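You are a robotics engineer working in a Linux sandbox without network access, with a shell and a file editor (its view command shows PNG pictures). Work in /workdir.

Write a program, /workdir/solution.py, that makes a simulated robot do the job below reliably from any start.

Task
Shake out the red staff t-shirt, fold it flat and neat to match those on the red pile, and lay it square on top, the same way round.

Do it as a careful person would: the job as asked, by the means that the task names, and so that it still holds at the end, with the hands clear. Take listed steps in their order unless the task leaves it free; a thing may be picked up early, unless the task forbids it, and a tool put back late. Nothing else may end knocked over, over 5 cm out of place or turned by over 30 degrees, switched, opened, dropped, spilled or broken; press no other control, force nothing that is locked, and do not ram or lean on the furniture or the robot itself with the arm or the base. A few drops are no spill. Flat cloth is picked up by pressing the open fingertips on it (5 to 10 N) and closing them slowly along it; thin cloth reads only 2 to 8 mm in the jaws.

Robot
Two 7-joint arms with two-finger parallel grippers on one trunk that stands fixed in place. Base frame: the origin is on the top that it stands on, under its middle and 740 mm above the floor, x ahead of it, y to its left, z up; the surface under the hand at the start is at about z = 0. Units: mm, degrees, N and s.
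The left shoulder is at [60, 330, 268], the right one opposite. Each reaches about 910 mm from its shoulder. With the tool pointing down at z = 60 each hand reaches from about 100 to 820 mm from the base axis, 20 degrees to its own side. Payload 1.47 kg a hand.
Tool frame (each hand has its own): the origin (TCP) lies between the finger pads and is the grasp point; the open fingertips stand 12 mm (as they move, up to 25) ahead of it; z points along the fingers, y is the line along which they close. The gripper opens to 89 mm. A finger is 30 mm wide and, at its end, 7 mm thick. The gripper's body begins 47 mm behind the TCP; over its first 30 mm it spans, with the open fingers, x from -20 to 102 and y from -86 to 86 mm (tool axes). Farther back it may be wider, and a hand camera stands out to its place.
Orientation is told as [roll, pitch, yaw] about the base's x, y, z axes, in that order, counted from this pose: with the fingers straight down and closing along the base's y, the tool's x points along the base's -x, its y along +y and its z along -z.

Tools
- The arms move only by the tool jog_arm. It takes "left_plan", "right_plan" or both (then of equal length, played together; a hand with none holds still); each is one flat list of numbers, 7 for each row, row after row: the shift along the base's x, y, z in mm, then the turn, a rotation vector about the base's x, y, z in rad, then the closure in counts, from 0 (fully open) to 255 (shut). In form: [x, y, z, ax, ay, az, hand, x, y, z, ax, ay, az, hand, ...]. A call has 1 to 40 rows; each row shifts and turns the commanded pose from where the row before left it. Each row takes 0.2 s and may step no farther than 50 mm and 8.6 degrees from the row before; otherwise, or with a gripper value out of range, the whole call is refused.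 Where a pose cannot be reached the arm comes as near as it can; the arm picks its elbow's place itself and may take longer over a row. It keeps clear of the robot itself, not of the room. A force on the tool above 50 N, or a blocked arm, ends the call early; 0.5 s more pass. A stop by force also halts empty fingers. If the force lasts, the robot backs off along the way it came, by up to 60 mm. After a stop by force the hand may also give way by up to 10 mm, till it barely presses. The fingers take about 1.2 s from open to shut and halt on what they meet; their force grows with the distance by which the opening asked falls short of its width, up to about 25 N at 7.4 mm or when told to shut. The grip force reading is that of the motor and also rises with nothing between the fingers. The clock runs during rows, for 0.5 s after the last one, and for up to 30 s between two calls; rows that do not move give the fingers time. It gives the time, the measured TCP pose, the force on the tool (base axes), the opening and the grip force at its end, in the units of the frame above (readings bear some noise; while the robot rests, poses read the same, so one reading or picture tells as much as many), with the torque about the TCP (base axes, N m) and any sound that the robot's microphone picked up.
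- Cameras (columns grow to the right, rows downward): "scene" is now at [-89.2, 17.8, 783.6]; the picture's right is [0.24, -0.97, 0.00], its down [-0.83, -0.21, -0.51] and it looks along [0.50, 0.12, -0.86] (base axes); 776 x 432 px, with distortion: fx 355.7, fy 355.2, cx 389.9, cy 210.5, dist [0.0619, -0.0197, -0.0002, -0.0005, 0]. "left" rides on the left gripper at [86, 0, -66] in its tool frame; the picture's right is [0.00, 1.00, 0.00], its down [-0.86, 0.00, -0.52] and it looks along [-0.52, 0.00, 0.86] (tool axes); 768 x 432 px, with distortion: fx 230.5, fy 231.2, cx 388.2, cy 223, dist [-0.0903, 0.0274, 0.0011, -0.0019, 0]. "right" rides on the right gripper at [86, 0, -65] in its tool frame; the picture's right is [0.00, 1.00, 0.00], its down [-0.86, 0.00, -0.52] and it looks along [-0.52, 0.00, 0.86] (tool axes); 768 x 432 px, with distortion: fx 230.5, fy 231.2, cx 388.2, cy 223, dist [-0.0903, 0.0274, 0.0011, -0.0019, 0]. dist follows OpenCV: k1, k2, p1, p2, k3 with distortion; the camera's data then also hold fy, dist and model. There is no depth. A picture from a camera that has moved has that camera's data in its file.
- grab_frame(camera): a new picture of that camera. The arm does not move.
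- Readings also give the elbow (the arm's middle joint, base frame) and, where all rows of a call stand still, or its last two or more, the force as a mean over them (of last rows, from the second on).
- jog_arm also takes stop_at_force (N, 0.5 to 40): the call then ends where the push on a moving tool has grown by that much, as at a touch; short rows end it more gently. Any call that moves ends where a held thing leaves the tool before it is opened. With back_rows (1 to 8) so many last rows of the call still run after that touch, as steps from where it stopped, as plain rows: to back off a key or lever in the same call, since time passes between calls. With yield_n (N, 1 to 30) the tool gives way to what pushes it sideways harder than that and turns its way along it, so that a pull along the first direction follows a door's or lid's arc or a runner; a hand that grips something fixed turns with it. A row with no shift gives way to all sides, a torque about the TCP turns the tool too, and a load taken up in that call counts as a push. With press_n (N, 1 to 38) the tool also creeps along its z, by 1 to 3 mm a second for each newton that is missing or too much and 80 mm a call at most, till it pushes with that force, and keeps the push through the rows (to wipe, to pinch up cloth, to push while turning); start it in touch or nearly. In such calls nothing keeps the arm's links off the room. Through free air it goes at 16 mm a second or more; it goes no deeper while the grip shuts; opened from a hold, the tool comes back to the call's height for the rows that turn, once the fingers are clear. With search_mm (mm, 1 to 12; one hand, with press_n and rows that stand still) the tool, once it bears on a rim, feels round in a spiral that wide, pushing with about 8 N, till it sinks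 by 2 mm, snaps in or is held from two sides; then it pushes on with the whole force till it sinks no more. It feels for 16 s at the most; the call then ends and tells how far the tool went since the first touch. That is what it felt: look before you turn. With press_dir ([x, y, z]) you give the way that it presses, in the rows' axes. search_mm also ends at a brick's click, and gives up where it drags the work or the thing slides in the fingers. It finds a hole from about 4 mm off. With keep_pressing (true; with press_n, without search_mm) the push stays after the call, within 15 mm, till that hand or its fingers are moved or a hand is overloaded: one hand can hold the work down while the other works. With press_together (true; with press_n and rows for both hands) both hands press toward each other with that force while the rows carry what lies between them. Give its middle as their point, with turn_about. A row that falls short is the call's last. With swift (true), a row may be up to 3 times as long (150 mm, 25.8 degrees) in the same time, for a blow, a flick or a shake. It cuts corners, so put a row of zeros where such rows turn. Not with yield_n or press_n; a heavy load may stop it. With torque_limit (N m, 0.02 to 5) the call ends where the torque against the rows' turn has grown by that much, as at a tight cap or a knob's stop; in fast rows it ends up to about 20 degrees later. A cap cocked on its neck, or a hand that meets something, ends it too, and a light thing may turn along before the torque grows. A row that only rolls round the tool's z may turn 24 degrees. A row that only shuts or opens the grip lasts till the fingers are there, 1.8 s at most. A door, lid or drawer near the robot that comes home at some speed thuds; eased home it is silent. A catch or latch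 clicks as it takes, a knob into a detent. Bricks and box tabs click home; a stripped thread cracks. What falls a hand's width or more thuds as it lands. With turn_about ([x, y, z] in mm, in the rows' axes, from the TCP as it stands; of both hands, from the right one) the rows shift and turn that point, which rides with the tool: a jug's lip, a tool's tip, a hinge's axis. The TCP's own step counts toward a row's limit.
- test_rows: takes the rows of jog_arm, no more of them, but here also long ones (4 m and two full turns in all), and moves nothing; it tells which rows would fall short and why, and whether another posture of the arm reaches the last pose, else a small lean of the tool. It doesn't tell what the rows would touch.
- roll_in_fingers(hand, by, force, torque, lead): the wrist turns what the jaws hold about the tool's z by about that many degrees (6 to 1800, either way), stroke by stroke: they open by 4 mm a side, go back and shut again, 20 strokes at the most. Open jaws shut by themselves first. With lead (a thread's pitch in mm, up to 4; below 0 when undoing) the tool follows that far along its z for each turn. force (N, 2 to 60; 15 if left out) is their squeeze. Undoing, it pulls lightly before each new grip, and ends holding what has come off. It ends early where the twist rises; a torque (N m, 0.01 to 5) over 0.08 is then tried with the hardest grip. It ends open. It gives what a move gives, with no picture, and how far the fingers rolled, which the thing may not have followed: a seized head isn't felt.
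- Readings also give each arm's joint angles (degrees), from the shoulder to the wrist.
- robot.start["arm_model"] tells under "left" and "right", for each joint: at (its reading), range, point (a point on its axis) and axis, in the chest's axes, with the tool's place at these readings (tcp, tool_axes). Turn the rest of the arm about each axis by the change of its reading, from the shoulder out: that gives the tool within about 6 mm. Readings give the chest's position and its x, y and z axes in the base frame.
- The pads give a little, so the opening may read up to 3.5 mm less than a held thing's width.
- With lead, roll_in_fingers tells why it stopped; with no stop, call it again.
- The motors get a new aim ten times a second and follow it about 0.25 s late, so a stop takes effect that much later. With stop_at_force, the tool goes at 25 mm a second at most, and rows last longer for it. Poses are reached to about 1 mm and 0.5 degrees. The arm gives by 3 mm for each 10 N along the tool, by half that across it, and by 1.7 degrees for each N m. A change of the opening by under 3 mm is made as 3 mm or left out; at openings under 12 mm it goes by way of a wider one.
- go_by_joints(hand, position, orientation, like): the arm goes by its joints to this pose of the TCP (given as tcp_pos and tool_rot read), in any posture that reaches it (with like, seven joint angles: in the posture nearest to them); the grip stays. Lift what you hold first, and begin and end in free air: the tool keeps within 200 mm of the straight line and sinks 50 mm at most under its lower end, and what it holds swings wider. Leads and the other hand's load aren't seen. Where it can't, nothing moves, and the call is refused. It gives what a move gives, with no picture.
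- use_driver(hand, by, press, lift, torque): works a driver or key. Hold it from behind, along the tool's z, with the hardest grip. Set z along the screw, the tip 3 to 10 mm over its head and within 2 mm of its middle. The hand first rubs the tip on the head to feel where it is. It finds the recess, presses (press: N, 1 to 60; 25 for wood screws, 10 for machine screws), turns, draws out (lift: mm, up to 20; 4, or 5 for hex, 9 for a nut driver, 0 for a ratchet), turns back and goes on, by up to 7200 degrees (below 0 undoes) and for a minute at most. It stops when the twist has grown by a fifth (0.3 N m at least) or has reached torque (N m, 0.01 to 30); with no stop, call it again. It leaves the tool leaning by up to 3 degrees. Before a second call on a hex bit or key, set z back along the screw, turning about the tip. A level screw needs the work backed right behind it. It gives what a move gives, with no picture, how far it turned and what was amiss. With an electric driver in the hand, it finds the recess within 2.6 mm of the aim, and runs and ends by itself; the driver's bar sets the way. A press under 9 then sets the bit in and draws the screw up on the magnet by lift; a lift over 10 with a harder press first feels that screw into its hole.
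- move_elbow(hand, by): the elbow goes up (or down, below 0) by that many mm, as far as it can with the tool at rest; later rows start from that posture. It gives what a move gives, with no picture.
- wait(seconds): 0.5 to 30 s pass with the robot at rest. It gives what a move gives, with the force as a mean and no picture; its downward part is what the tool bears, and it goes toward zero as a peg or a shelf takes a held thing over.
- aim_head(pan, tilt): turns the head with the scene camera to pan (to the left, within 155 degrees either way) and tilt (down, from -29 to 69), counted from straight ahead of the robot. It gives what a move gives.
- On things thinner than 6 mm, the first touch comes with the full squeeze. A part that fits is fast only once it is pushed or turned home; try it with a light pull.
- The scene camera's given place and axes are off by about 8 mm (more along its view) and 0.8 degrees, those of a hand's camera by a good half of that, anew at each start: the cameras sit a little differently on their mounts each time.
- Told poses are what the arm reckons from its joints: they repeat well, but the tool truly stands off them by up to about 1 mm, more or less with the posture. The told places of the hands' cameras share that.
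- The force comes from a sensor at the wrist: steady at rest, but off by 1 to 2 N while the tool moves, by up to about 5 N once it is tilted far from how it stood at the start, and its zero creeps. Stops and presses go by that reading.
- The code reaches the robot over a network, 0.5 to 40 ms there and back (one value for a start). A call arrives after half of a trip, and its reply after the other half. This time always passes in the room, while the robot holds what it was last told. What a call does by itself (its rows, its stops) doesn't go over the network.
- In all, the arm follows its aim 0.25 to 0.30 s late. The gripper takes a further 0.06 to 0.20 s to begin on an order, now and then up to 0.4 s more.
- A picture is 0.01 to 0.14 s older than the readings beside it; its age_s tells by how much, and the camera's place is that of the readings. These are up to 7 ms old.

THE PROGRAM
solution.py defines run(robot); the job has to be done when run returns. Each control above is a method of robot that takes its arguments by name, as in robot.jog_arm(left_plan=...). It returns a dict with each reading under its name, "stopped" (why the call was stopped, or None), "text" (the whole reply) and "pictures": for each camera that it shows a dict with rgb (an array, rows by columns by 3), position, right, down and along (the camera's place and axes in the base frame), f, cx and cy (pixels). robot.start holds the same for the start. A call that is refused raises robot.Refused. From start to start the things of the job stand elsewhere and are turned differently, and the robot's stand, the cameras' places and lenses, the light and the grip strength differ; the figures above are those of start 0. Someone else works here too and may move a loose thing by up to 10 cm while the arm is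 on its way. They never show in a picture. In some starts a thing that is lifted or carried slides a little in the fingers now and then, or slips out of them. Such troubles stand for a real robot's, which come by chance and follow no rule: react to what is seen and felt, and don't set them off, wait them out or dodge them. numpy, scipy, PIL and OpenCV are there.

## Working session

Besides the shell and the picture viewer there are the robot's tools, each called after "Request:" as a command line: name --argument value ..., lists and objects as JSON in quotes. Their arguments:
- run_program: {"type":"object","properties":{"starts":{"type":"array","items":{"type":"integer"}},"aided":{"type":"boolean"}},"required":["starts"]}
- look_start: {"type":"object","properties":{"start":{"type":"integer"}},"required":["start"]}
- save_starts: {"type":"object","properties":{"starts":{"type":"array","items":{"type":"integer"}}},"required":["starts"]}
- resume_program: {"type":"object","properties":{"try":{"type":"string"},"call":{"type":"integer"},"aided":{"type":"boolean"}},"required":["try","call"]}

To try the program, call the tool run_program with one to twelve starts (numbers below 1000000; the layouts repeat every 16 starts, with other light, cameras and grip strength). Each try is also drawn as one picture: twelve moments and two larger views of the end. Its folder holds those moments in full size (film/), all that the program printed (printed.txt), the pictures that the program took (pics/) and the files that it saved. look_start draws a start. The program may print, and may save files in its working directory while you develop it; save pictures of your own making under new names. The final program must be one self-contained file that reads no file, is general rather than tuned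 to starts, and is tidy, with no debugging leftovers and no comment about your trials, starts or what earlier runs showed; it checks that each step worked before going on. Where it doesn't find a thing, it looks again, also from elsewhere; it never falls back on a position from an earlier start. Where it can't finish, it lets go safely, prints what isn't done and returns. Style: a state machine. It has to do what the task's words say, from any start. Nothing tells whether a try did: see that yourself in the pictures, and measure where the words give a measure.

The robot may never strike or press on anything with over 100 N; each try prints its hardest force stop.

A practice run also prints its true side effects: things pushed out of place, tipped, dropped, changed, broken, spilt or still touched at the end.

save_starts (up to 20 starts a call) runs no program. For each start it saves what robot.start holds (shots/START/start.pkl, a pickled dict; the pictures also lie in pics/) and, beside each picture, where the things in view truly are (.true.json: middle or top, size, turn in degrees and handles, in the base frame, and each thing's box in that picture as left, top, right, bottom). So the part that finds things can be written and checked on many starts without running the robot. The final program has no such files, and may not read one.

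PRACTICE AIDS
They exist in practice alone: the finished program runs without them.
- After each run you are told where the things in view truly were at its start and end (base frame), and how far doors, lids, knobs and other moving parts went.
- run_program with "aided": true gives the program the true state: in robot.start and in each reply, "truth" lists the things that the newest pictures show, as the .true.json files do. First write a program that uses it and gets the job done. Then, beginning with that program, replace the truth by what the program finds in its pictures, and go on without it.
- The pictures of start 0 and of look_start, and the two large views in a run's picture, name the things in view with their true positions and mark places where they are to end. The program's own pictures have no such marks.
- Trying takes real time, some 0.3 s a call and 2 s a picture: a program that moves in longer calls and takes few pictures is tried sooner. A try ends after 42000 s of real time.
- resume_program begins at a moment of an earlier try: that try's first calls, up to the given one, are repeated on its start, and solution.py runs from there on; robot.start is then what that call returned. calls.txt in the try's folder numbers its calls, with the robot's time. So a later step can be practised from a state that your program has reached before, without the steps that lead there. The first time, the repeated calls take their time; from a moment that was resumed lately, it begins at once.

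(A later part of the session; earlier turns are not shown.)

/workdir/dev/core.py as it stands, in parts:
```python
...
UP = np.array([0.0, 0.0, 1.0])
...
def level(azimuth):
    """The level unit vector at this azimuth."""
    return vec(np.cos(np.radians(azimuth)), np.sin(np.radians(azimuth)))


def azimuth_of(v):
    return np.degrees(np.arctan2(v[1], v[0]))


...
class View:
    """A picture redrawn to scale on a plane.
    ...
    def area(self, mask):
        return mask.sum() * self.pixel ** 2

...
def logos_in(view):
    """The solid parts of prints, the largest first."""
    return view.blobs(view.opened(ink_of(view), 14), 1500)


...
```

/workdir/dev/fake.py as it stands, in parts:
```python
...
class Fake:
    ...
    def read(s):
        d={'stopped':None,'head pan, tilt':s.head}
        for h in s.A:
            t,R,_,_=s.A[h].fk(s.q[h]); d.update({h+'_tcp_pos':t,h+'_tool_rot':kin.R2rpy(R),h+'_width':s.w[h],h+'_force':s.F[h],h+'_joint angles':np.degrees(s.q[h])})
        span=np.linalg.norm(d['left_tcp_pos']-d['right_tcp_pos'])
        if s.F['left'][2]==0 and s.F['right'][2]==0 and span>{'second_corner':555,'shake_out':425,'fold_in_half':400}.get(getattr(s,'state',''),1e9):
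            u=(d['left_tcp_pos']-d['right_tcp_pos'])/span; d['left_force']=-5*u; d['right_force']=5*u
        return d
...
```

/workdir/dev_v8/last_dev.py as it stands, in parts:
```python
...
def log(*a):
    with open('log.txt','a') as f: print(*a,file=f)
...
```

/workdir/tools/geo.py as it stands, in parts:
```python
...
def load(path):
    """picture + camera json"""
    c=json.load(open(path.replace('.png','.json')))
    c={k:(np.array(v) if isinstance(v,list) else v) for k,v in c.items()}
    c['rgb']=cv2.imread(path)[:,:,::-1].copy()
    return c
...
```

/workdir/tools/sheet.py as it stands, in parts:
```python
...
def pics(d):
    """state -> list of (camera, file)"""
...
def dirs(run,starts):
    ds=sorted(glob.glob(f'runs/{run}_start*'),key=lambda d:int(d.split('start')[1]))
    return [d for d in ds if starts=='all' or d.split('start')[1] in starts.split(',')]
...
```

View /workdir/viz/a.png

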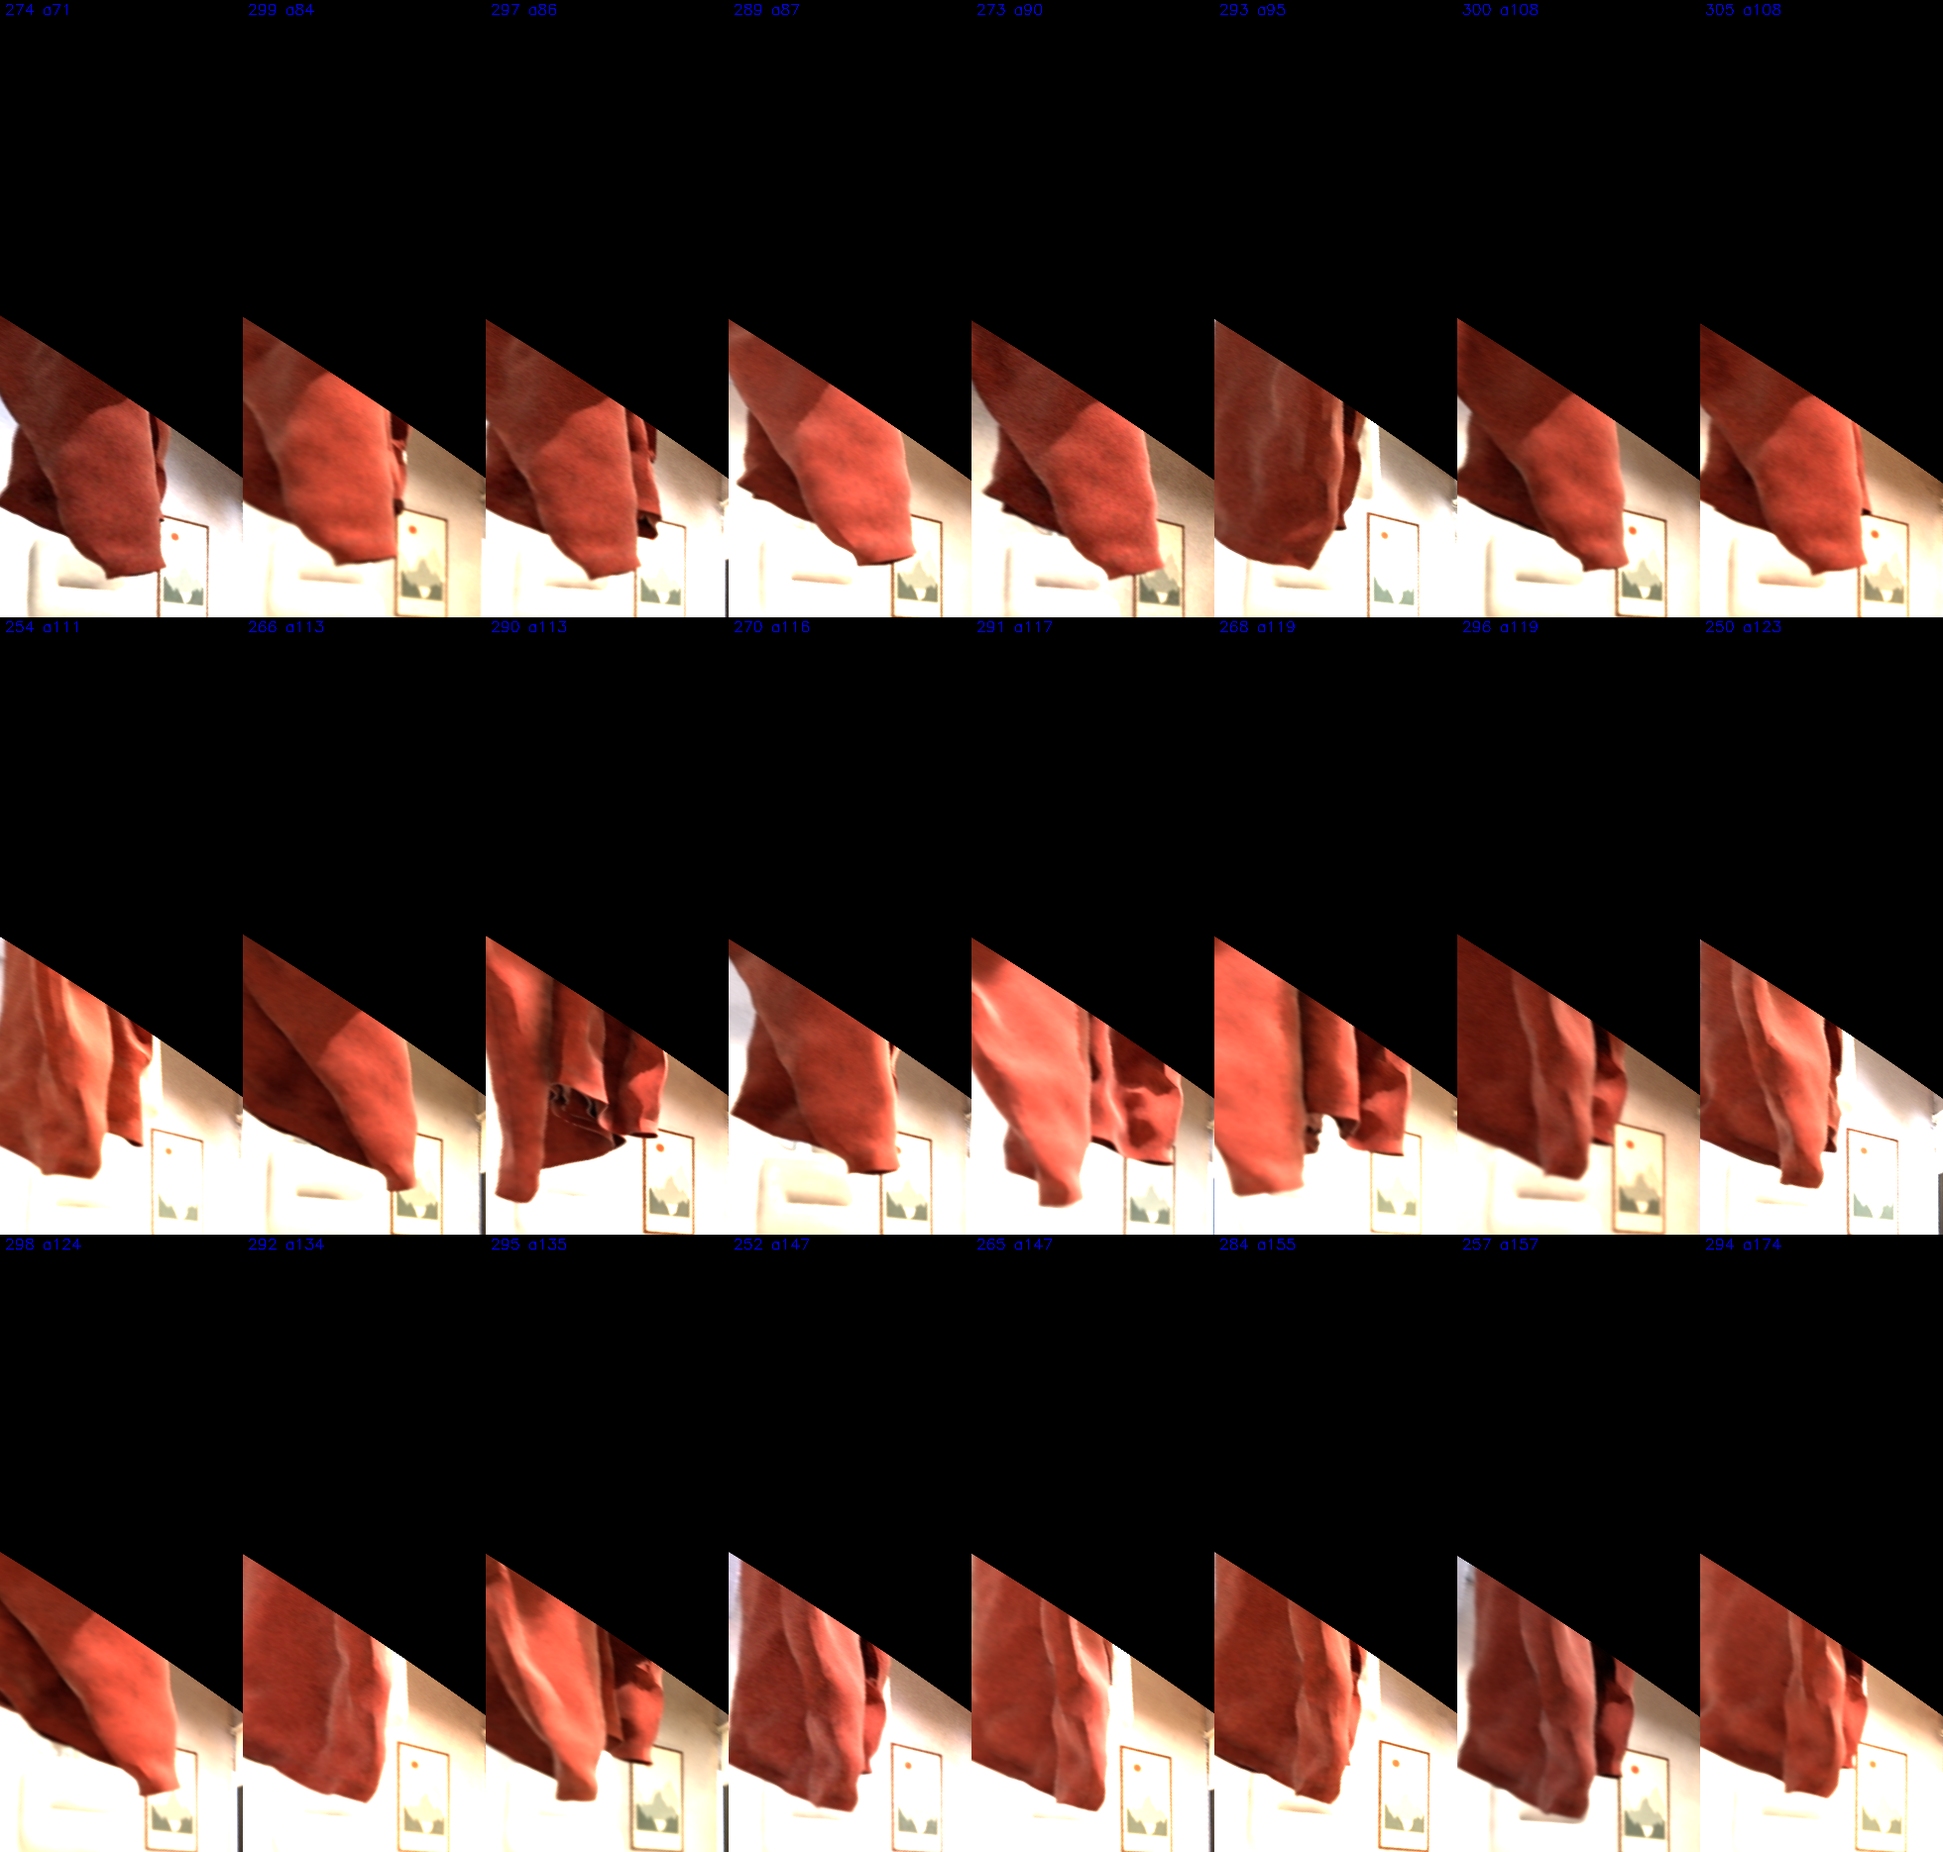

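```bash
cd /workdir && grep -v "^    q \|  pic " runs/043_start305/log.txt | grep -n -B22 -A8 "slipped" | cut -c1-220; echo; grep -v "^    q " runs/043_start300/log.txt | awk '/first width 2.3/{f=1} f{print} /would not hang/{exit}' | cut -c1-200 | grep -v "^jog" 
```

```text
156-== take_up
157-go_ t=254.9 L[280, 331, 380][0, 0, 0] F[-0.1, -0.2, -0.3] w88.8 R[558, -384, 307][0, 0, 0] F[0.4, 0.5, -0.1] w88.8 
158-jog t=257.4 L[280, 331, 380][0, 0, 0] F[0.1, 0.0, -0.4] w88.8 R[558, -385, 84][0, 0, 0] F[0.5, 0.2, 0.0] w36.3 
159-jog t=258.8 L[280, 331, 380][0, 0, 0] F[-0.2, -0.2, -0.3] w88.8 R[558, -384, 75][0, 0, 0] F[0.4, 0.4, 1.2] w36.3 
160-jog t=260.1 L[280, 331, 380][0, 0, 0] F[0.0, 0.0, -0.3] w88.8 R[559, -384, 72][0, 0, 0] F[-0.3, 0.0, 4.4] w36.3 
161-jog t=265.9 L[280, 331, 380][0, 0, 0] F[-0.1, 0.0, -0.2] w88.8 R[559, -382, 71][0, 0, 0] F[0.3, 2.5, 5.9] w5.7 
162-== hang
163-jog t=271.0 L[400, 380, 249][0, 0, 140] F[-0.3, -0.1, -0.4] w60.9 R[299, 39, 498][0, 0, -80] F[0.4, 0.3, -1.3] w4.8 
164-jog t=274.7 L[420, 380, 150][49, -8, 176] F[0.0, 0.2, -0.3] w60.9 R[290, 39, 797][66, 33, -58] F[0.5, 0.3, -1.3] w4.8 
165-hang [284.  55. 114.] 689
166-== first_corner
167-jog t=279.3 L[330, 371, 250][0, 0, 130] F[0.1, 0.4, -0.5] w60.9 R[473, -191, 476][8, 6, -80] F[0.6, 0.6, -1.2] w4.5 
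168-trailing [218.  84.   5.] -58
169-jog t=281.4 L[207, 96, 125][0, 0, 132] F[0.5, 0.1, -0.7] w60.9 R[473, -190, 477][8, 6, -80] F[0.5, 0.2, -0.9] w4.5 
170-tip (array([218.,  71.,   5.]), -63, 118)
171-jog t=284.0 L[231, 45, 28][0, 0, 62] F[0.8, 1.9, 4.1] w45.3 R[473, -190, 477][8, 6, -80] F[0.7, 0.3, -1.0] w4.5 
172-jog t=285.3 L[231, 45, 28][-1, 0, 62] F[0.9, 1.9, 5.5] w45.6 R[473, -190, 477][8, 6, -80] F[0.7, 0.2, -1.1] w4.5 
173-jog t=288.1 L[231, 44, 29][-1, 0, 62] F[-0.7, 0.4, 7.3] w3.9 R[473, -190, 477][8, 6, -80] F[0.5, 0.3, -0.9] w4.5 
174-jog t=290.6 L[299, 103, 248][0, 0, 62] F[-0.2, -0.1, -0.9] w3.6 R[401, -220, 478][0, 0, 0] F[0.7, 0.4, -0.6] w4.5 
175-first width 3.6
176-== second_corner
177-jog t=292.7 L[401, 245, 518][-16, 0, 82] F[0.0, 0.3, -1.6] w3.6 R[429, -274, 616][2, -24, 0] F[0.6, -0.1, -0.1] w0.0 stopped in row 8 (right hand): the held thing left the tool; the commanded pose is now the measured
178:setback the shirt slipped out of the fingers
179-== recover
180-jog t=294.0 L[401, 245, 518][-16, 0, 82] F[0.3, 0.2, -1.5] w3.6 R[429, -274, 689][2, -24, -1] F[0.7, 0.0, 0.4] w0.0 
181-   !! right hand out of reach, approached as far as the arm can: row 3 (row 3: the arm is stretched; short by 28.0 mm and 0.0 degrees)
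182-jog t=299.3 L[361, -3, 110][0, 0, 80] F[0.1, 0.2, 0.1] w46.5 R[429, -274, 688][2, -24, -1] F[0.4, 0.2, -0.2] w0.0 
183-jog t=302.9 L[280, 330, 379][0, 0, 0] F[0.0, 0.1, -0.9] w88.5 R[330, -419, 379][0, 0, 0] F[0.7, 0.4, 0.5] w88.8 
184-go_ t=303.8 L[280, 330, 380][0, 0, 0] F[0.1, 0.2, -0.8] w88.5 R[330, -419, 379][0, 0, 0] F[0.5, 0.4, 0.1] w88.8 
185-go_ t=308.1 L[280, 330, 380][0, 0, 0] F[0.3, 0.2, -0.8] w88.5 R[330, -420, 379][0, 0, 0] F[0.4, 0.1, 0.2] w88.8 
186-follow (array([0., 0., 0.]), -0.5, 0, 0)

first width 2.3
== second_corner
aim t=101.9 L[437, 294, 609][-21, 6, 89] F[-0.3, -1.8, -0.3] w2.3 R[440, -288, 677][10, -33, -3] F[-0.3, 2.2, -1.4] w5.5 
  pic scene own [[451, 51, 293], [450, 272, 532], [491, -160, 279], [452, -335, 433]] neck [504, -291, 624] top 687.0 corners [[443, 299, 594], [468, -348, 494], [507, -350, 534], [451, 299, 575]] ope
curtain 575 (array([425.,  25., 333.]), 'depth', 279)
go_ t=112.2 L[517, 268, 181][0, 0, 90] F[-0.1, -0.2, -0.4] w2.3 R[420, -250, 289][0, 0, -130] F[-0.2, 0.1, 0.1] w68.1 
aim t=113.4 L[517, 268, 181][0, 0, 90] F[0.0, -0.2, -0.4] w2.3 R[420, -250, 290][0, 0, -130] F[-0.3, 0.1, 0.1] w68.1 
  pic scene own [[293, 40, 5], [485, 253, 112], [295, -160, 1], [435, -366, 28]] neck [601, -273, 47] top 172.0 corners [[239, -18, 9], [411, -357, 25], [628, -294, 49], [518, 277, 145]] open 0.44 cen
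trailing [262. -20.   5.] -3
  pic right own [[293, 40, 5], [485, 253, 112], [295, -160, 1], [434, -366, 28]] neck [601, -273, 47] top 172.0 corners [[239, -18, 9], [411, -357, 26], [628, -294, 49], [518, 277, 145]] open 0.44 cen
tip (array([242., -14.,   5.]), -3, 110)
== shake_out
aim t=141.4 L[327, 240, 757][-53, -16, 78] F[-0.1, -2.9, -0.5] w2.3 R[329, -237, 758][53, -17, -78] F[-0.7, 3.2, -1.4] w3.9 
  pic scene own [[343, -180, 731], [335, 184, 732], [315, 161, 192], [387, -236, 211]] neck [380, 6, 115] top 755.0 corners [[342, 248, 750], [344, -258, 755], [413, -226, 221], [358, 241, 736]] open 
open 476 0.83
== second_corner
  pic scene own [[429, -189, 623], [436, 174, 598], [415, 120, 50], [476, -263, 106]] neck [476, -46, 3] top 667.0 corners [[443, 242, 601], [464, -263, 109], [534, -225, 235], [443, 242, 601]] open 0
curtain 456 (array([425., 103.,  55.]), 'depth', 565)
go_ t=155.9 L[516, 133, 376][0, 0, 90] F[-0.1, -0.2, -0.7] w2.3 R[420, -249, 290][0, 0, -130] F[-0.1, -0.1, -0.1] w67.6 
aim t=157.2 L[516, 133, 376][0, 0, 90] F[-0.1, -0.2, -0.8] w2.3 R[420, -249, 289][0, 0, -130] F[-0.1, -0.1, -0.2] w67.6 
  pic scene own [[483, -108, 61], [503, 91, 322], [157, 30, 10], [254, -339, 31]] neck [237, -159, 5] top 367.0 corners [[147, 22, 31], [252, -339, 44], [602, -178, 61], [516, 141, 359]] open 0.43 cen
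trailing [169.  24.   5.] -29
  pic right own [[483, -108, 61], [503, 91, 322], [157, 30, 10], [254, -339, 31]] neck [237, -159, 5] top 367.0 corners [[147, 22, 31], [252, -339, 44], [602, -178, 61], [516, 141, 359]] open 0.43 cen
tip (array([135.,  27.,   5.]), -17, 99)
== shake_out
aim t=190.0 L[327, 255, 758][-53, -16, 78] F[0.0, -0.3, -0.4] w2.3 R[329, -252, 759][53, -16, -78] F[-0.4, 0.7, -1.5] w4.8 
  pic scene own [[373, 120, 394], [342, 215, 711], [351, -256, 743], [354, -66, 101]] neck [357, -281, 403] top 756.0 corners [[342, 263, 750], [355, -288, 321], [398, -303, 483], [419, 192, 428]] ope
open 506 0.88
setback the shirt would not hang open
```

```bash
cd /workdir && python tools/sheet.py viz/d.png 4 raw 1.0 170,0,610,432 043 300,297,299,305 second_corner:scene:0 second_corner:scene:1 second_corner:scene:2 shake_out:scene:0; cat tools/sheet.py | head -50
```

```text
(1728, 1760, 3)
import sys,glob,re; sys.path[:0]=['/workdir/tools','/workdir/dev']
from pv import *
LAY={**{k:'A' for k in (0,4,5,6,7,8,11,14,15)},1:'B',12:'B',2:'C',3:'D',9:'D',13:'D',10:'E'}
# usage: sheet.py out cols z scale reach run starts|all picks   pick = state:cam:index
def pics(d):
    """state -> list of (camera, file)"""
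    files=sorted(glob.glob(d+'/pics/*.png')); files=[f for f in files if not f.split('/')[-1].startswith('000')]
    out=[]; st=None; k=0
    for l in open(d+'/log.txt'):
        if l.startswith('=='): st=l.split()[1]
        if l.startswith('  pic'):
            out.append((st,l.split()[1],files[k],l)); k+=1
    return out
def pick(d,p):
    st,cam,i=p.split(':'); f=[x[2] for x in pics(d) if x[0]==st and x[1]==cam]
    try: return f[int(i)]
    except IndexError: return None
def dirs(run,starts):
    ds=sorted(glob.glob(f'runs/{run}_start*'),key=lambda d:int(d.split('start')[1]))
    return [d for d in ds if starts=='all' or d.split('start')[1] in starts.split(',')]
def layout(d): return LAY[int(d.split('start')[1])%16]
if __name__=='__main__':
    out,cols,z,sc,reach,run,starts=sys.argv[1:8]; ims=[]
    for d in dirs(run,starts):
        for p in sys.argv[8:]:
            f=pick(d,p)
            if not f: continue
            if z=='raw':
                im=cv2.imread(f); r=list(map(int,reach.split(','))); im=cv2.resize(im[r[1]:r[3],r[0]:r[2]],None,fx=float(sc),fy=float(sc),interpolation=cv2.INTER_AREA)
                cv2.putText(im,d.split('start')[1]+'/'+f.split('/')[-1][:-4],(4,14),0,0.5,(0,255,255),1); ims.append(im)
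            else: ims.append(pv(f,float(z),PC[layout(d)],float(sc),tuple(map(int,reach.split(',')))))
    sheet(ims,int(cols),out)
```

View /workdir/viz/d.png

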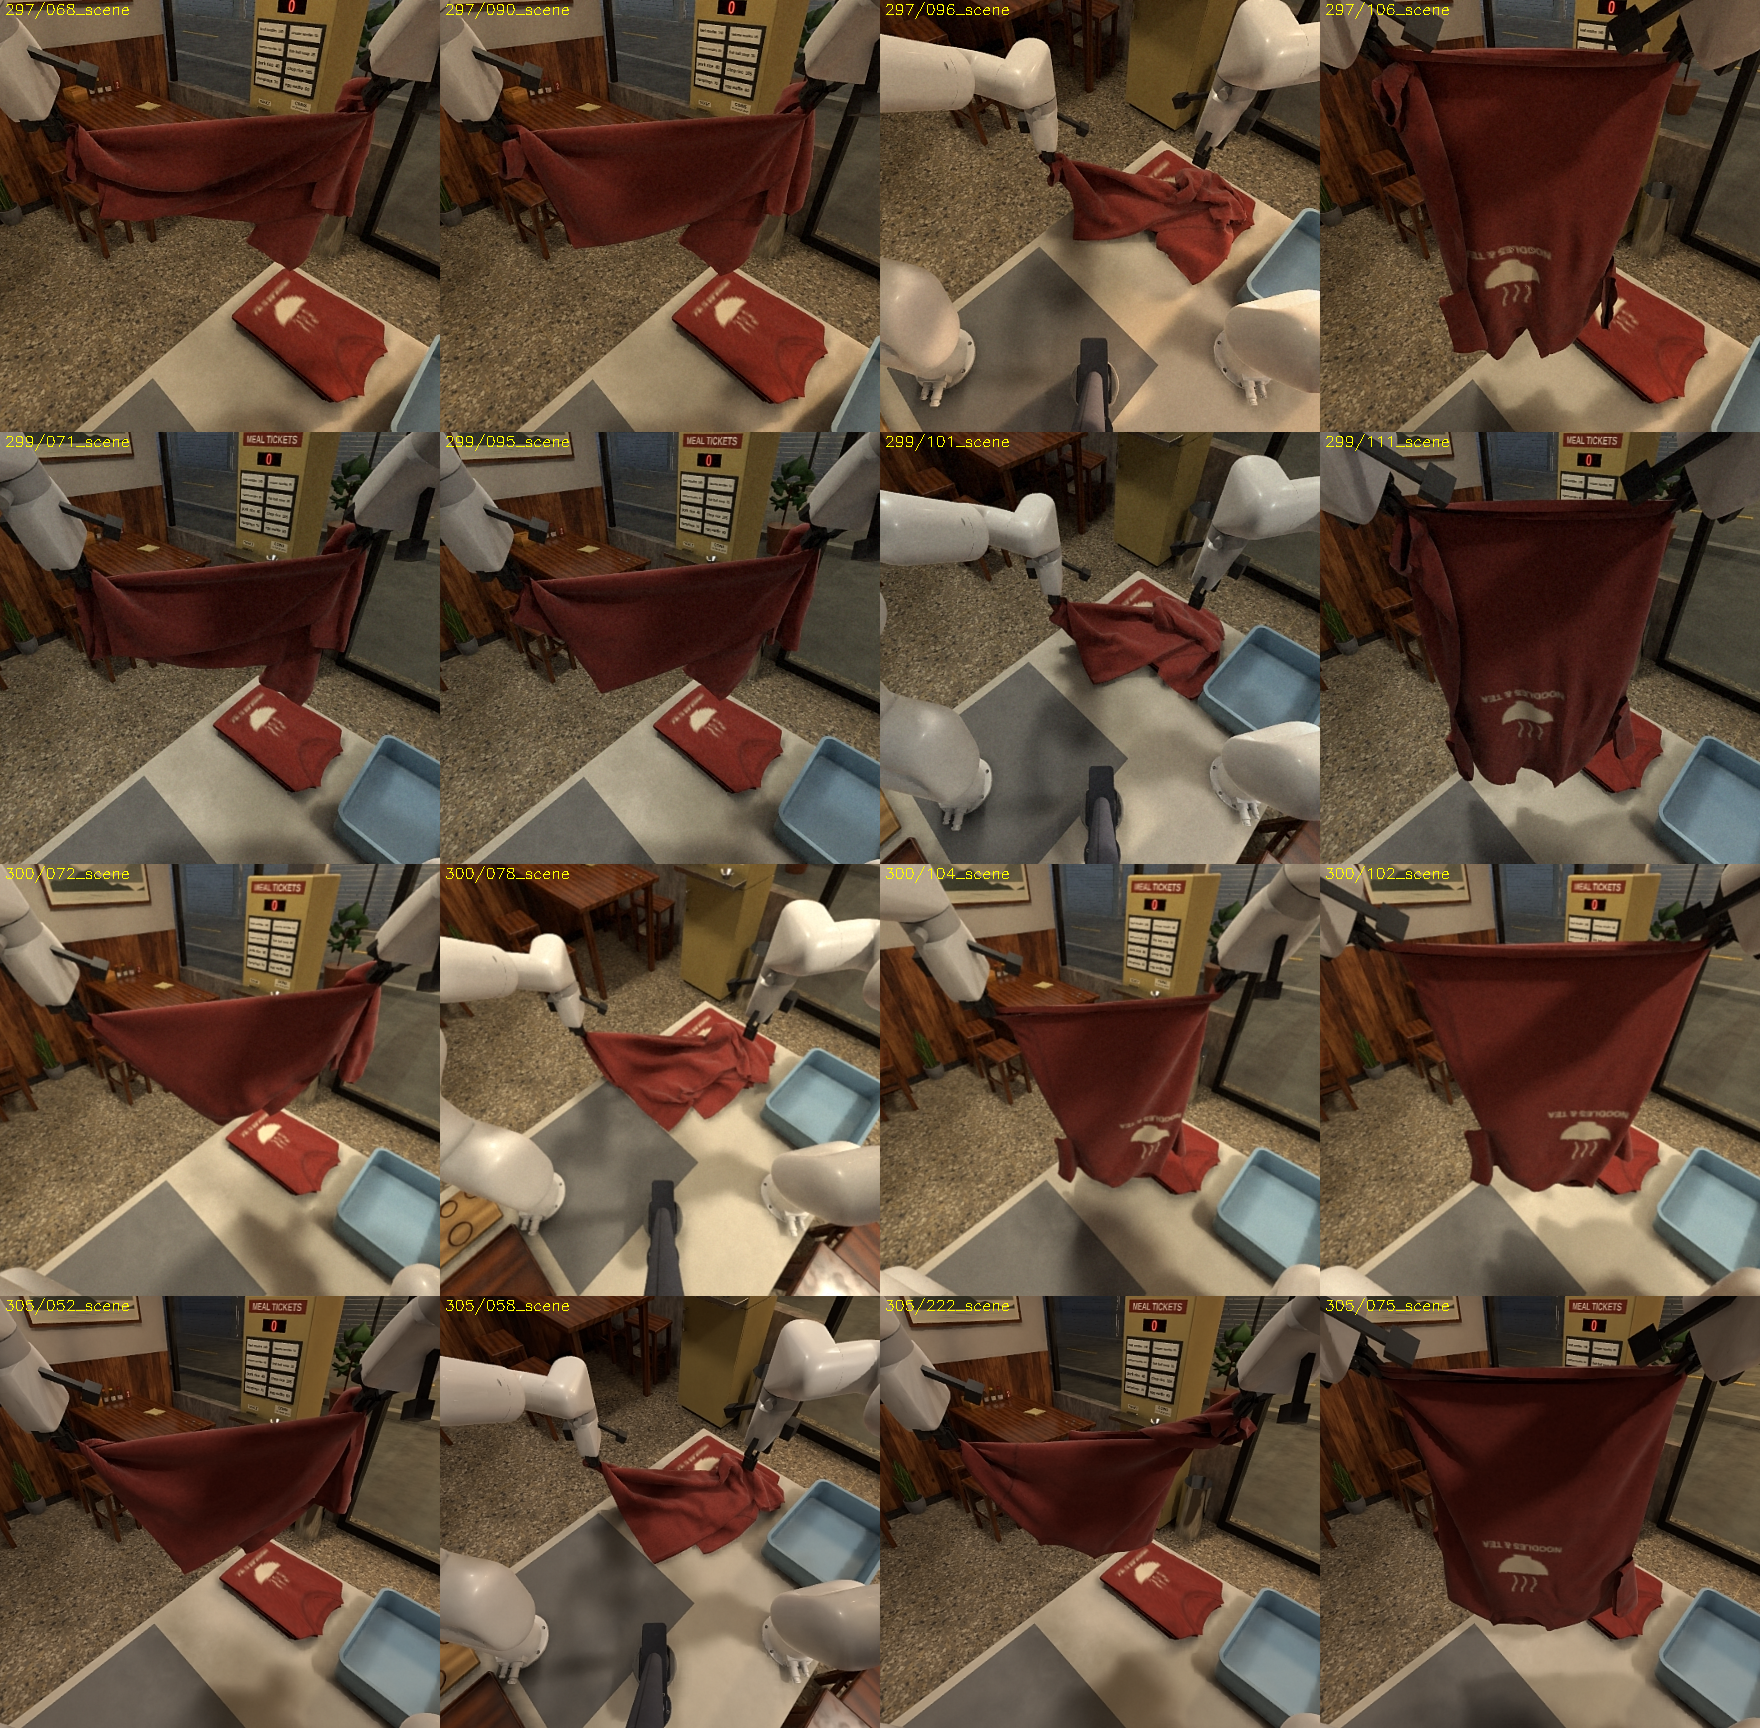

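```bash
cd /workdir && cat tools/pk.py; python tools/pk.py 043; python tools/pk.py 042; grep "  pic" runs/043_start292/log.txt | tail -1; cat > dev/t22.py <<'EOF'
"""where the print shows on the hanging shirt"""
import sys; sys.path[:0]=['/workdir/tools','/workdir/dev']
from sheet import *
for run in sys.argv[1:]:
  for d in dirs(run,'all'):
    L=open(d+'/log.txt').read().splitlines()
    for st,c,f,l in pics(d):
        if st!='shake_out': continue
        i=L.index(l.rstrip('\n')); o=L[i+1]
        j=next(x for x in L[i::-1] if x.startswith(('jog','aim')))
        left,right=[np.array(eval(m),float) for m in re.findall(r'[LR](\[.*?\])\[',j)]
        view=View(load(f),(left+right)/2-330*UP,UP,level(azimuth_of(left-right)),(330,330),3.0)
        lg=logos_in(view)
        print(d[5:],o,[(round(330-view.s[m].mean()),round(view.t[m].mean()),view.area(m)) for m in lg[:2]])
EOF
python dev/t22.py 042 043
```

```text
"""true corners of finished packets in pile axes"""
import sys; sys.path[:0]=['/workdir/tools','/workdir/dev']
from sheet import *
for d in dirs(sys.argv[1],'all'):
    L=open(d+'/log.txt').read()
    if '== inspect' not in L: continue
    m=re.search(r'pic right own (.*) neck (.*) top (.*) corners (\[\[.*?\]\])(.*)',L[L.rindex('== inspect'):])
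    if not m: continue
    P=Pile(vec(*PC[layout(d)],39),226.,372,286,None); f=lambda p:'(%4d %4d %2d)'%(*P.place_of(np.array(p,float)),p[2])
    print(d.split('start')[1],'top',m.group(3),'neck',f(eval(m.group(2))),'C',*map(f,eval(m.group(4))),'own',*map(f,eval(m.group(1))),m.group(5))
290 top 74.0 neck ( 171    3 41) C (-180  129 58) ( 150  151 49) ( 162 -149 41) (-175 -118 57) own ( 119  -55 46) ( 107   64 47) (  71  -24 53) (  65   30 40)  open 0.3 centre [544.0, -259.0, 50.0]
291 top 77.0 neck ( 171   12 41) C ( 149  153 51) ( 159 -147 42) (-141 -144 55) (-167  139 52) own ( 135  -46 41) ( 120   55 44) (  57  -39 47) (  56   31 40)  open 0.29 centre [471.0, -262.0, 50.0]
292 top 77.0 neck ( 162   -9 41) C (-174  140 59) ( 147  139 49) ( 148 -150 53) (-181 -121 61) own (  73  -31 53) (  90   26 43) (  66  -25 52) (  30   34 40)  open 0.3 centre [558.0, -177.0, 51.0]
293 top 76.0 neck ( 174    7 41) C (-170  141 61) ( 155  138 64) ( 167 -134 53) (-160 -128 52) own ( 117  -34 44) ( 104   54 53) (  52  -30 49) (  55   60 40)  open 0.29 centre [543.0, -185.0, 50.0]
294 top 74.0 neck ( 174    2 41) C (-172  131 65) ( 158  137 62) ( 161 -152 47) (-171 -114 63) own ( 127  -49 42) ( 112   55 42) (  66  -25 47) (  69   42 40)  open 0.29 centre [541.0, -188.0, 50.0]
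295 top 76.0 neck ( 164   -2 41) C (-181  131 56) ( 138  137 58) ( 142 -155 57) (-180 -119 55) own ( 115  -33 48) ( 113   75 48) (  49  -21 48) (  58   34 40)  open 0.29 centre [549.0, -185.0, 50.0]
296 top 75.0 neck ( 168    2 41) C (-177  138 45) ( 151  144 59) ( 161 -152 46) (-180 -114 59) own ( 115  -26 42) ( 124   74 41) (  41  -23 46) (  65   24 40)  open 0.29 centre [545.0, -187.0, 50.0]
297 top 83.0 neck ( 157    7 41) C (-185  134 55) ( 142  138 62) ( 146 -147 48) (-183 -105 72) own ( 110  -44 45) ( 106   55 41) (  44  -25 50) (  46   49 40)  open 0.28 centre [481.0, -246.0, 51.0]
298 top 73.0 neck ( 167    5 41) C (-184  126 55) ( 133  140 55) ( 167 -142 52) (-154 -139 51) own ( 142  -27 41) (  95  100 54) (  47  -28 45) (  59   39 40)  open 0.29 centre [510.0, -224.0, 50.0]
299 top 86.0 neck ( 181  -40 41) C (-172  151 64) ( 177  113 60) ( 166 -147 45) (-194 -149 54) own ( -17  -10 45) (-112  -71 49) ( 126   99 69) (  -2   39 40)  open 0.33 centre [565.0, -167.0, 52.0]
305 top 74.0 neck ( 166    9 46) C (-169  139 50) ( 140  139 52) ( 173 -134 50) (-181 -112 55) own (  96   34 51) ( 132  124 43) (  22  -19 48) (  76   54 40)  open 0.29 centre [579.0, -215.0, 51.0]
250 top 73.0 neck ( 175   -8 41) C (-172  137 61) ( 148  147 45) ( 165 -147 47) (-182 -108 65) own ( 107  -18 41) ( 104   74 45) (  62  -35 52) (  64   19 40)  open 0.29 centre [509.0, -222.0, 51.0]
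252 top 75.0 neck ( 175   12 41) C (-179  139 57) ( 143  142 71) ( 166 -135 38) (-166 -129 57) own ( 108  -34 45) (  98   56 48) (  66  -22 48) (  54   56 40)  open 0.3 centre [579.0, -218.0, 50.0]
254 top 69.0 neck ( 180   16 41) C (-181  131 61) ( 162  147 48) ( 175 -136 51) (-166 -125 59) own ( 127  -47 45) ( 105   48 54) (  64  -23 45) (  76   51 40)  open 0.3 centre [538.0, -189.0, 50.0]
257 top 74.0 neck ( 158   15 41) C (-177  134 51) ( 137  152 63) ( 157 -142 54) (-185 -104 63) own ( 104   -5 49) ( 108   86 48) (  57  -27 51) (  66   42 40)  open 0.3 centre [581.0, -217.0, 51.0]
265 top 76.0 neck ( 178    5 41) C (-177  131 61) ( 167  143 45) ( 159 -148 47) (-175 -137 61) own ( 118  -64 42) (  96   36 47) (  79  -34 48) (  42   35 41)  open 0.3 centre [474.0, -260.0, 49.0]
266 top 70.0 neck ( 170  -16 41) C (-178  133 54) ( 153  139 51) ( 169 -134 52) (-186 -106 53) own ( 106  -11 51) ( 109   64 44) (  62  -36 55) (  47   24 40)  open 0.29 centre [509.0, -216.0, 50.0]
268 top 72.0 neck ( 162  -14 41) C (-182  137 51) ( 150  138 43) ( 162 -130 52) (-186 -110 57) own (  92   -4 50) (  87   77 50) (  69  -29 53) (  43   34 40)  open 0.28 centre [581.0, -212.0, 51.0]
270 top 74.0 neck ( 175  -15 41) C (-165  137 61) ( 151  151 41) ( 159 -154 44) (-177 -117 54) own ( 110  -30 43) (  84   70 45) (  77  -27 48) (  48   48 40)  open 0.3 centre [545.0, -185.0, 50.0]
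273 top 78.0 neck ( 177   -1 41) C (-178  129 59) ( 157  147 39) ( 165 -144 48) (-172 -129 64) own ( 121  -45 41) ( 102   63 53) (  76  -14 54) (  38   32 40)  open 0.3 centre [580.0, -223.0, 50.0]
274 top 74.0 neck ( 158   31 41) C ( 149  139 57) ( 153 -136 51) (-142 -162 47) (-177  135 61) own ( 127  -73 41) ( 117   72 46) (  26  -10 44) (  30   15 44)  open 0.3 centre [544.0, -255.0, 50.0]
284 top 74.0 neck ( 174    5 41) C (-172  134 55) ( 150  148 47) ( 172 -137 59) (-164 -138 57) own ( 118  -35 45) (  70  110 58) (  63  -17 53) (  60   45 40)  open 0.3 centre [577.0, -224.0, 50.0]
289 top 70.0 neck ( 180   13 41) C (-174  136 56) ( 155  149 58) ( 174 -141 45) (-176 -126 58) own ( 108   -4 45) ( 117  107 49) (  48  -24 48) (  72   38 40)  open 0.3 centre [577.0, -221.0, 50.0]
  pic scene own [[510, -269, 53], [456, -241, 43], [510, -259, 52], [492, -192, 40]] neck [432, -318, 41] top 77.0 corners [[558, 29, 59], [335, -203, 49], [543, -405, 53], [751, -148, 61]] open 0.3 centre [558.0, -177.0, 51.0]
042_start250 open 436 1.0 [(379, -2, np.float64(4104.0))]
042_start252 open 446 1.0 [(372, -6, np.float64(4113.0))]
042_start254 open 456 1.0 [(389, -24, np.float64(4572.0))]
042_start257 open 406 1.0 [(372, 26, np.float64(4221.0))]
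042_start265 open 406 1.0 [(374, -4, np.float64(4176.0))]
042_start266 open 446 1.0 [(381, -3, np.float64(3861.0))]
042_start268 open 456 1.0 [(379, -4, np.float64(3978.0))]
042_start270 open 456 1.0 [(370, 16, np.float64(4005.0))]
042_start273 open 416 1.0 [(359, -6, np.float64(4113.0))]
042_start274 open 426 1.0 [(342, -49, np.float64(4059.0))]
042_start284 open 416 1.0 [(384, 7, np.float64(4356.0))]
042_start289 open 446 1.0 [(372, 3, np.float64(3942.0))]
043_start290 open 466 1.0 [(381, -24, np.float64(4383.0))]
043_start290 open 456 1.0 [(379, -1, np.float64(4212.0))]
043_start291 open 456 1.0 [(364, 0, np.float64(3978.0))]
043_start291 open 456 1.0 [(368, 5, np.float64(3762.0))]
043_start292 open 446 1.0 [(372, -6, np.float64(3951.0))]
043_start292 open 456 1.0 [(369, -14, np.float64(3942.0))]
043_start293 open 466 1.0 [(368, 0, np.float64(3978.0))]
043_start293 open 456 1.0 [(367, 3, np.float64(3852.0))]
043_start294 open 446 1.0 [(367, 21, np.float64(4131.0))]
043_start294 open 456 1.0 [(382, 1, np.float64(4185.0))]
043_start295 open 436 1.0 [(354, -3, np.float64(3816.0))]
043_start295 open 456 0.99 [(371, -10, np.float64(4032.0))]
043_start296 open 436 1.0 [(389, -17, np.float64(4707.0))]
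043_start296 open 446 1.0 [(398, -13, np.float64(4878.0))]
043_start297 open 356 1.0 [(355, 52, np.float64(3762.0))]
043_start297 open 406 0.98 [(381, -5, np.float64(4455.0))]
043_start298 open 446 1.0 [(423, -24, np.float64(4455.0))]
043_start298 open 466 1.0 [(409, -26, np.float64(4437.0))]
043_start299 open 356 1.0 [(402, 28, np.float64(4284.0))]
043_start299 open 476 0.85 []
043_start299 open 506 0.86 []
043_start299 open 476 0.8 [(418, -84, np.float64(2133.0))]
043_start299 open 396 0.83 []
043_start300 open 476 0.83 [(379, -99, np.float64(4635.0))]
043_start300 open 506 0.88 []
043_start300 open 506 0.94 [(404, -125, np.float64(1674.0))]
043_start300 open 506 0.92 [(124, 16, np.float64(3141.0))]
043_start300 open 506 0.98 [(295, 92, np.float64(4392.0))]
043_start300 open 506 0.92 []
043_start305 open 406 1.0 [(370, 32, np.float64(3807.0))]
043_start305 open 466 0.99 [(169, -60, np.float64(3933.0))]
```

```bash
cd /workdir && f=$(ls runs/043_start292/pics/*.true.json 2>/dev/null | tail -1); echo $f; ls runs/043_start292/pics | tail -4; f=${f:-$(ls shots/*/pics/*scene.true.json | head -1)}; python - "$f" <<'EOF'
import json,sys
d=json.load(open(sys.argv[1]))
for t in (d if isinstance(d,list) else d.get('things',d)): print(json.dumps(t)[:900])
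EOF
cat runs/043_start292/printed.txt | tail -5; cat dev/build.py dev/e6.py dev/e7.py
```

```text
301_right.json
301_right.png
306_scene.json
306_scene.png
{"name": "red staff t-shirt", "centre": [350.0, 86.0, 46.0], "corners": [[235.0, 126.0, 72.0], [300.0, -44.0, 15.0], [470.0, 57.0, 5.0], [434.0, 180.0, 10.0]], "top_z": 142.0, "own_corners": [[355.0, -21.0, 2.0], [357.0, 16.0, 1.0], [428.0, 18.0, 30.0], [416.0, 12.0, 4.0]], "lies_open": 0.12, "neck": [344.0, 148.0, 80.0], "box": [359, 178, 456, 256]}
{"name": "folded staff t-shirt", "centre": [538.0, -194.0, 29.0], "size": [286.0, 372.0, 20.0], "yaw": 136.0, "tilt": 0, "foot_top_z": [20.0, 39.0], "box": [445, 120, 611, 251]}
{"name": "folded staff t-shirt", "centre": [537.0, -201.0, 9.0], "size": [286.0, 372.0, 20.0], "yaw": 134.0, "tilt": 0, "foot_top_z": [-4.0, 22.0], "box": [458, 175, 597, 252]}
The shirt lies folded on the pile.
inspect: forced from packet
The shirt lies folded on the pile.
"""build.py dev [python for VAR] -> self-contained solution.py with logging;  build.py final -> tidy solution.py"""
import sys,ast,re
src=''.join(open(f'/workdir/dev/{p}.py').read() for p in ('base','see','arms','job'))
open('/workdir/dev/core.py','w').write(src)
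if sys.argv[1]=='final':
    drop=set()
    for n in ast.walk(ast.parse(src)):
        if isinstance(n,ast.Expr) and isinstance(n.value,ast.Call) and getattr(n.value.func,'id','')=='note': drop|=set(range(n.lineno,n.end_lineno+1))
    src=''.join(l for i,l in enumerate(src.splitlines(True),1) if i not in drop)
    src=src.replace('def note(*a): pass\nVAR = {}\n\n\n','')
    src=re.sub(r'VAR\.get\("\w+", ([^()]*)\)',r'\1',src)
    assert 'VAR' not in src and 'note(' not in src
else:
    spy=open('/workdir/dev/exp.py').read(); spy=spy[spy.index('class Spy'):spy.index('def drive')]
    src=src[:src.index('def run(robot):')]+'''import os,re
def log(*a):
    with open('log.txt','a') as f: print(*a,file=f)
note=log
'''+spy+'''def run(robot):
    n=int(re.search(r'start(\\d+)',os.getcwd()).group(1))
    job=setup(n); log('var',VAR)
    job(Spy(robot)).run()
'''+(open(sys.argv[2]).read() if len(sys.argv)>2 else 'def setup(n): return Job\n')
open('/workdir/solution.py','w').write(src); compile(src,'s','exec')
# one pass, gates only logged
class E(Job):
    def inspect(s):
        try: Job.inspect(s)
        except Setback as e: log('gate',e); print(e)
def setup(n):
    VAR.update(most=1,edge=0); return E
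# whole job, then a forced recovery from the packet and the whole job again
class E(Job):
    passes=0
    def inspect(s):
        try: Job.inspect(s)
        except Setback as e: log('gate',e); print(e)
        s.passes+=1
        if s.passes==1: raise Setback('forced from packet')
def setup(n):
    VAR.update(most=2); return E
```

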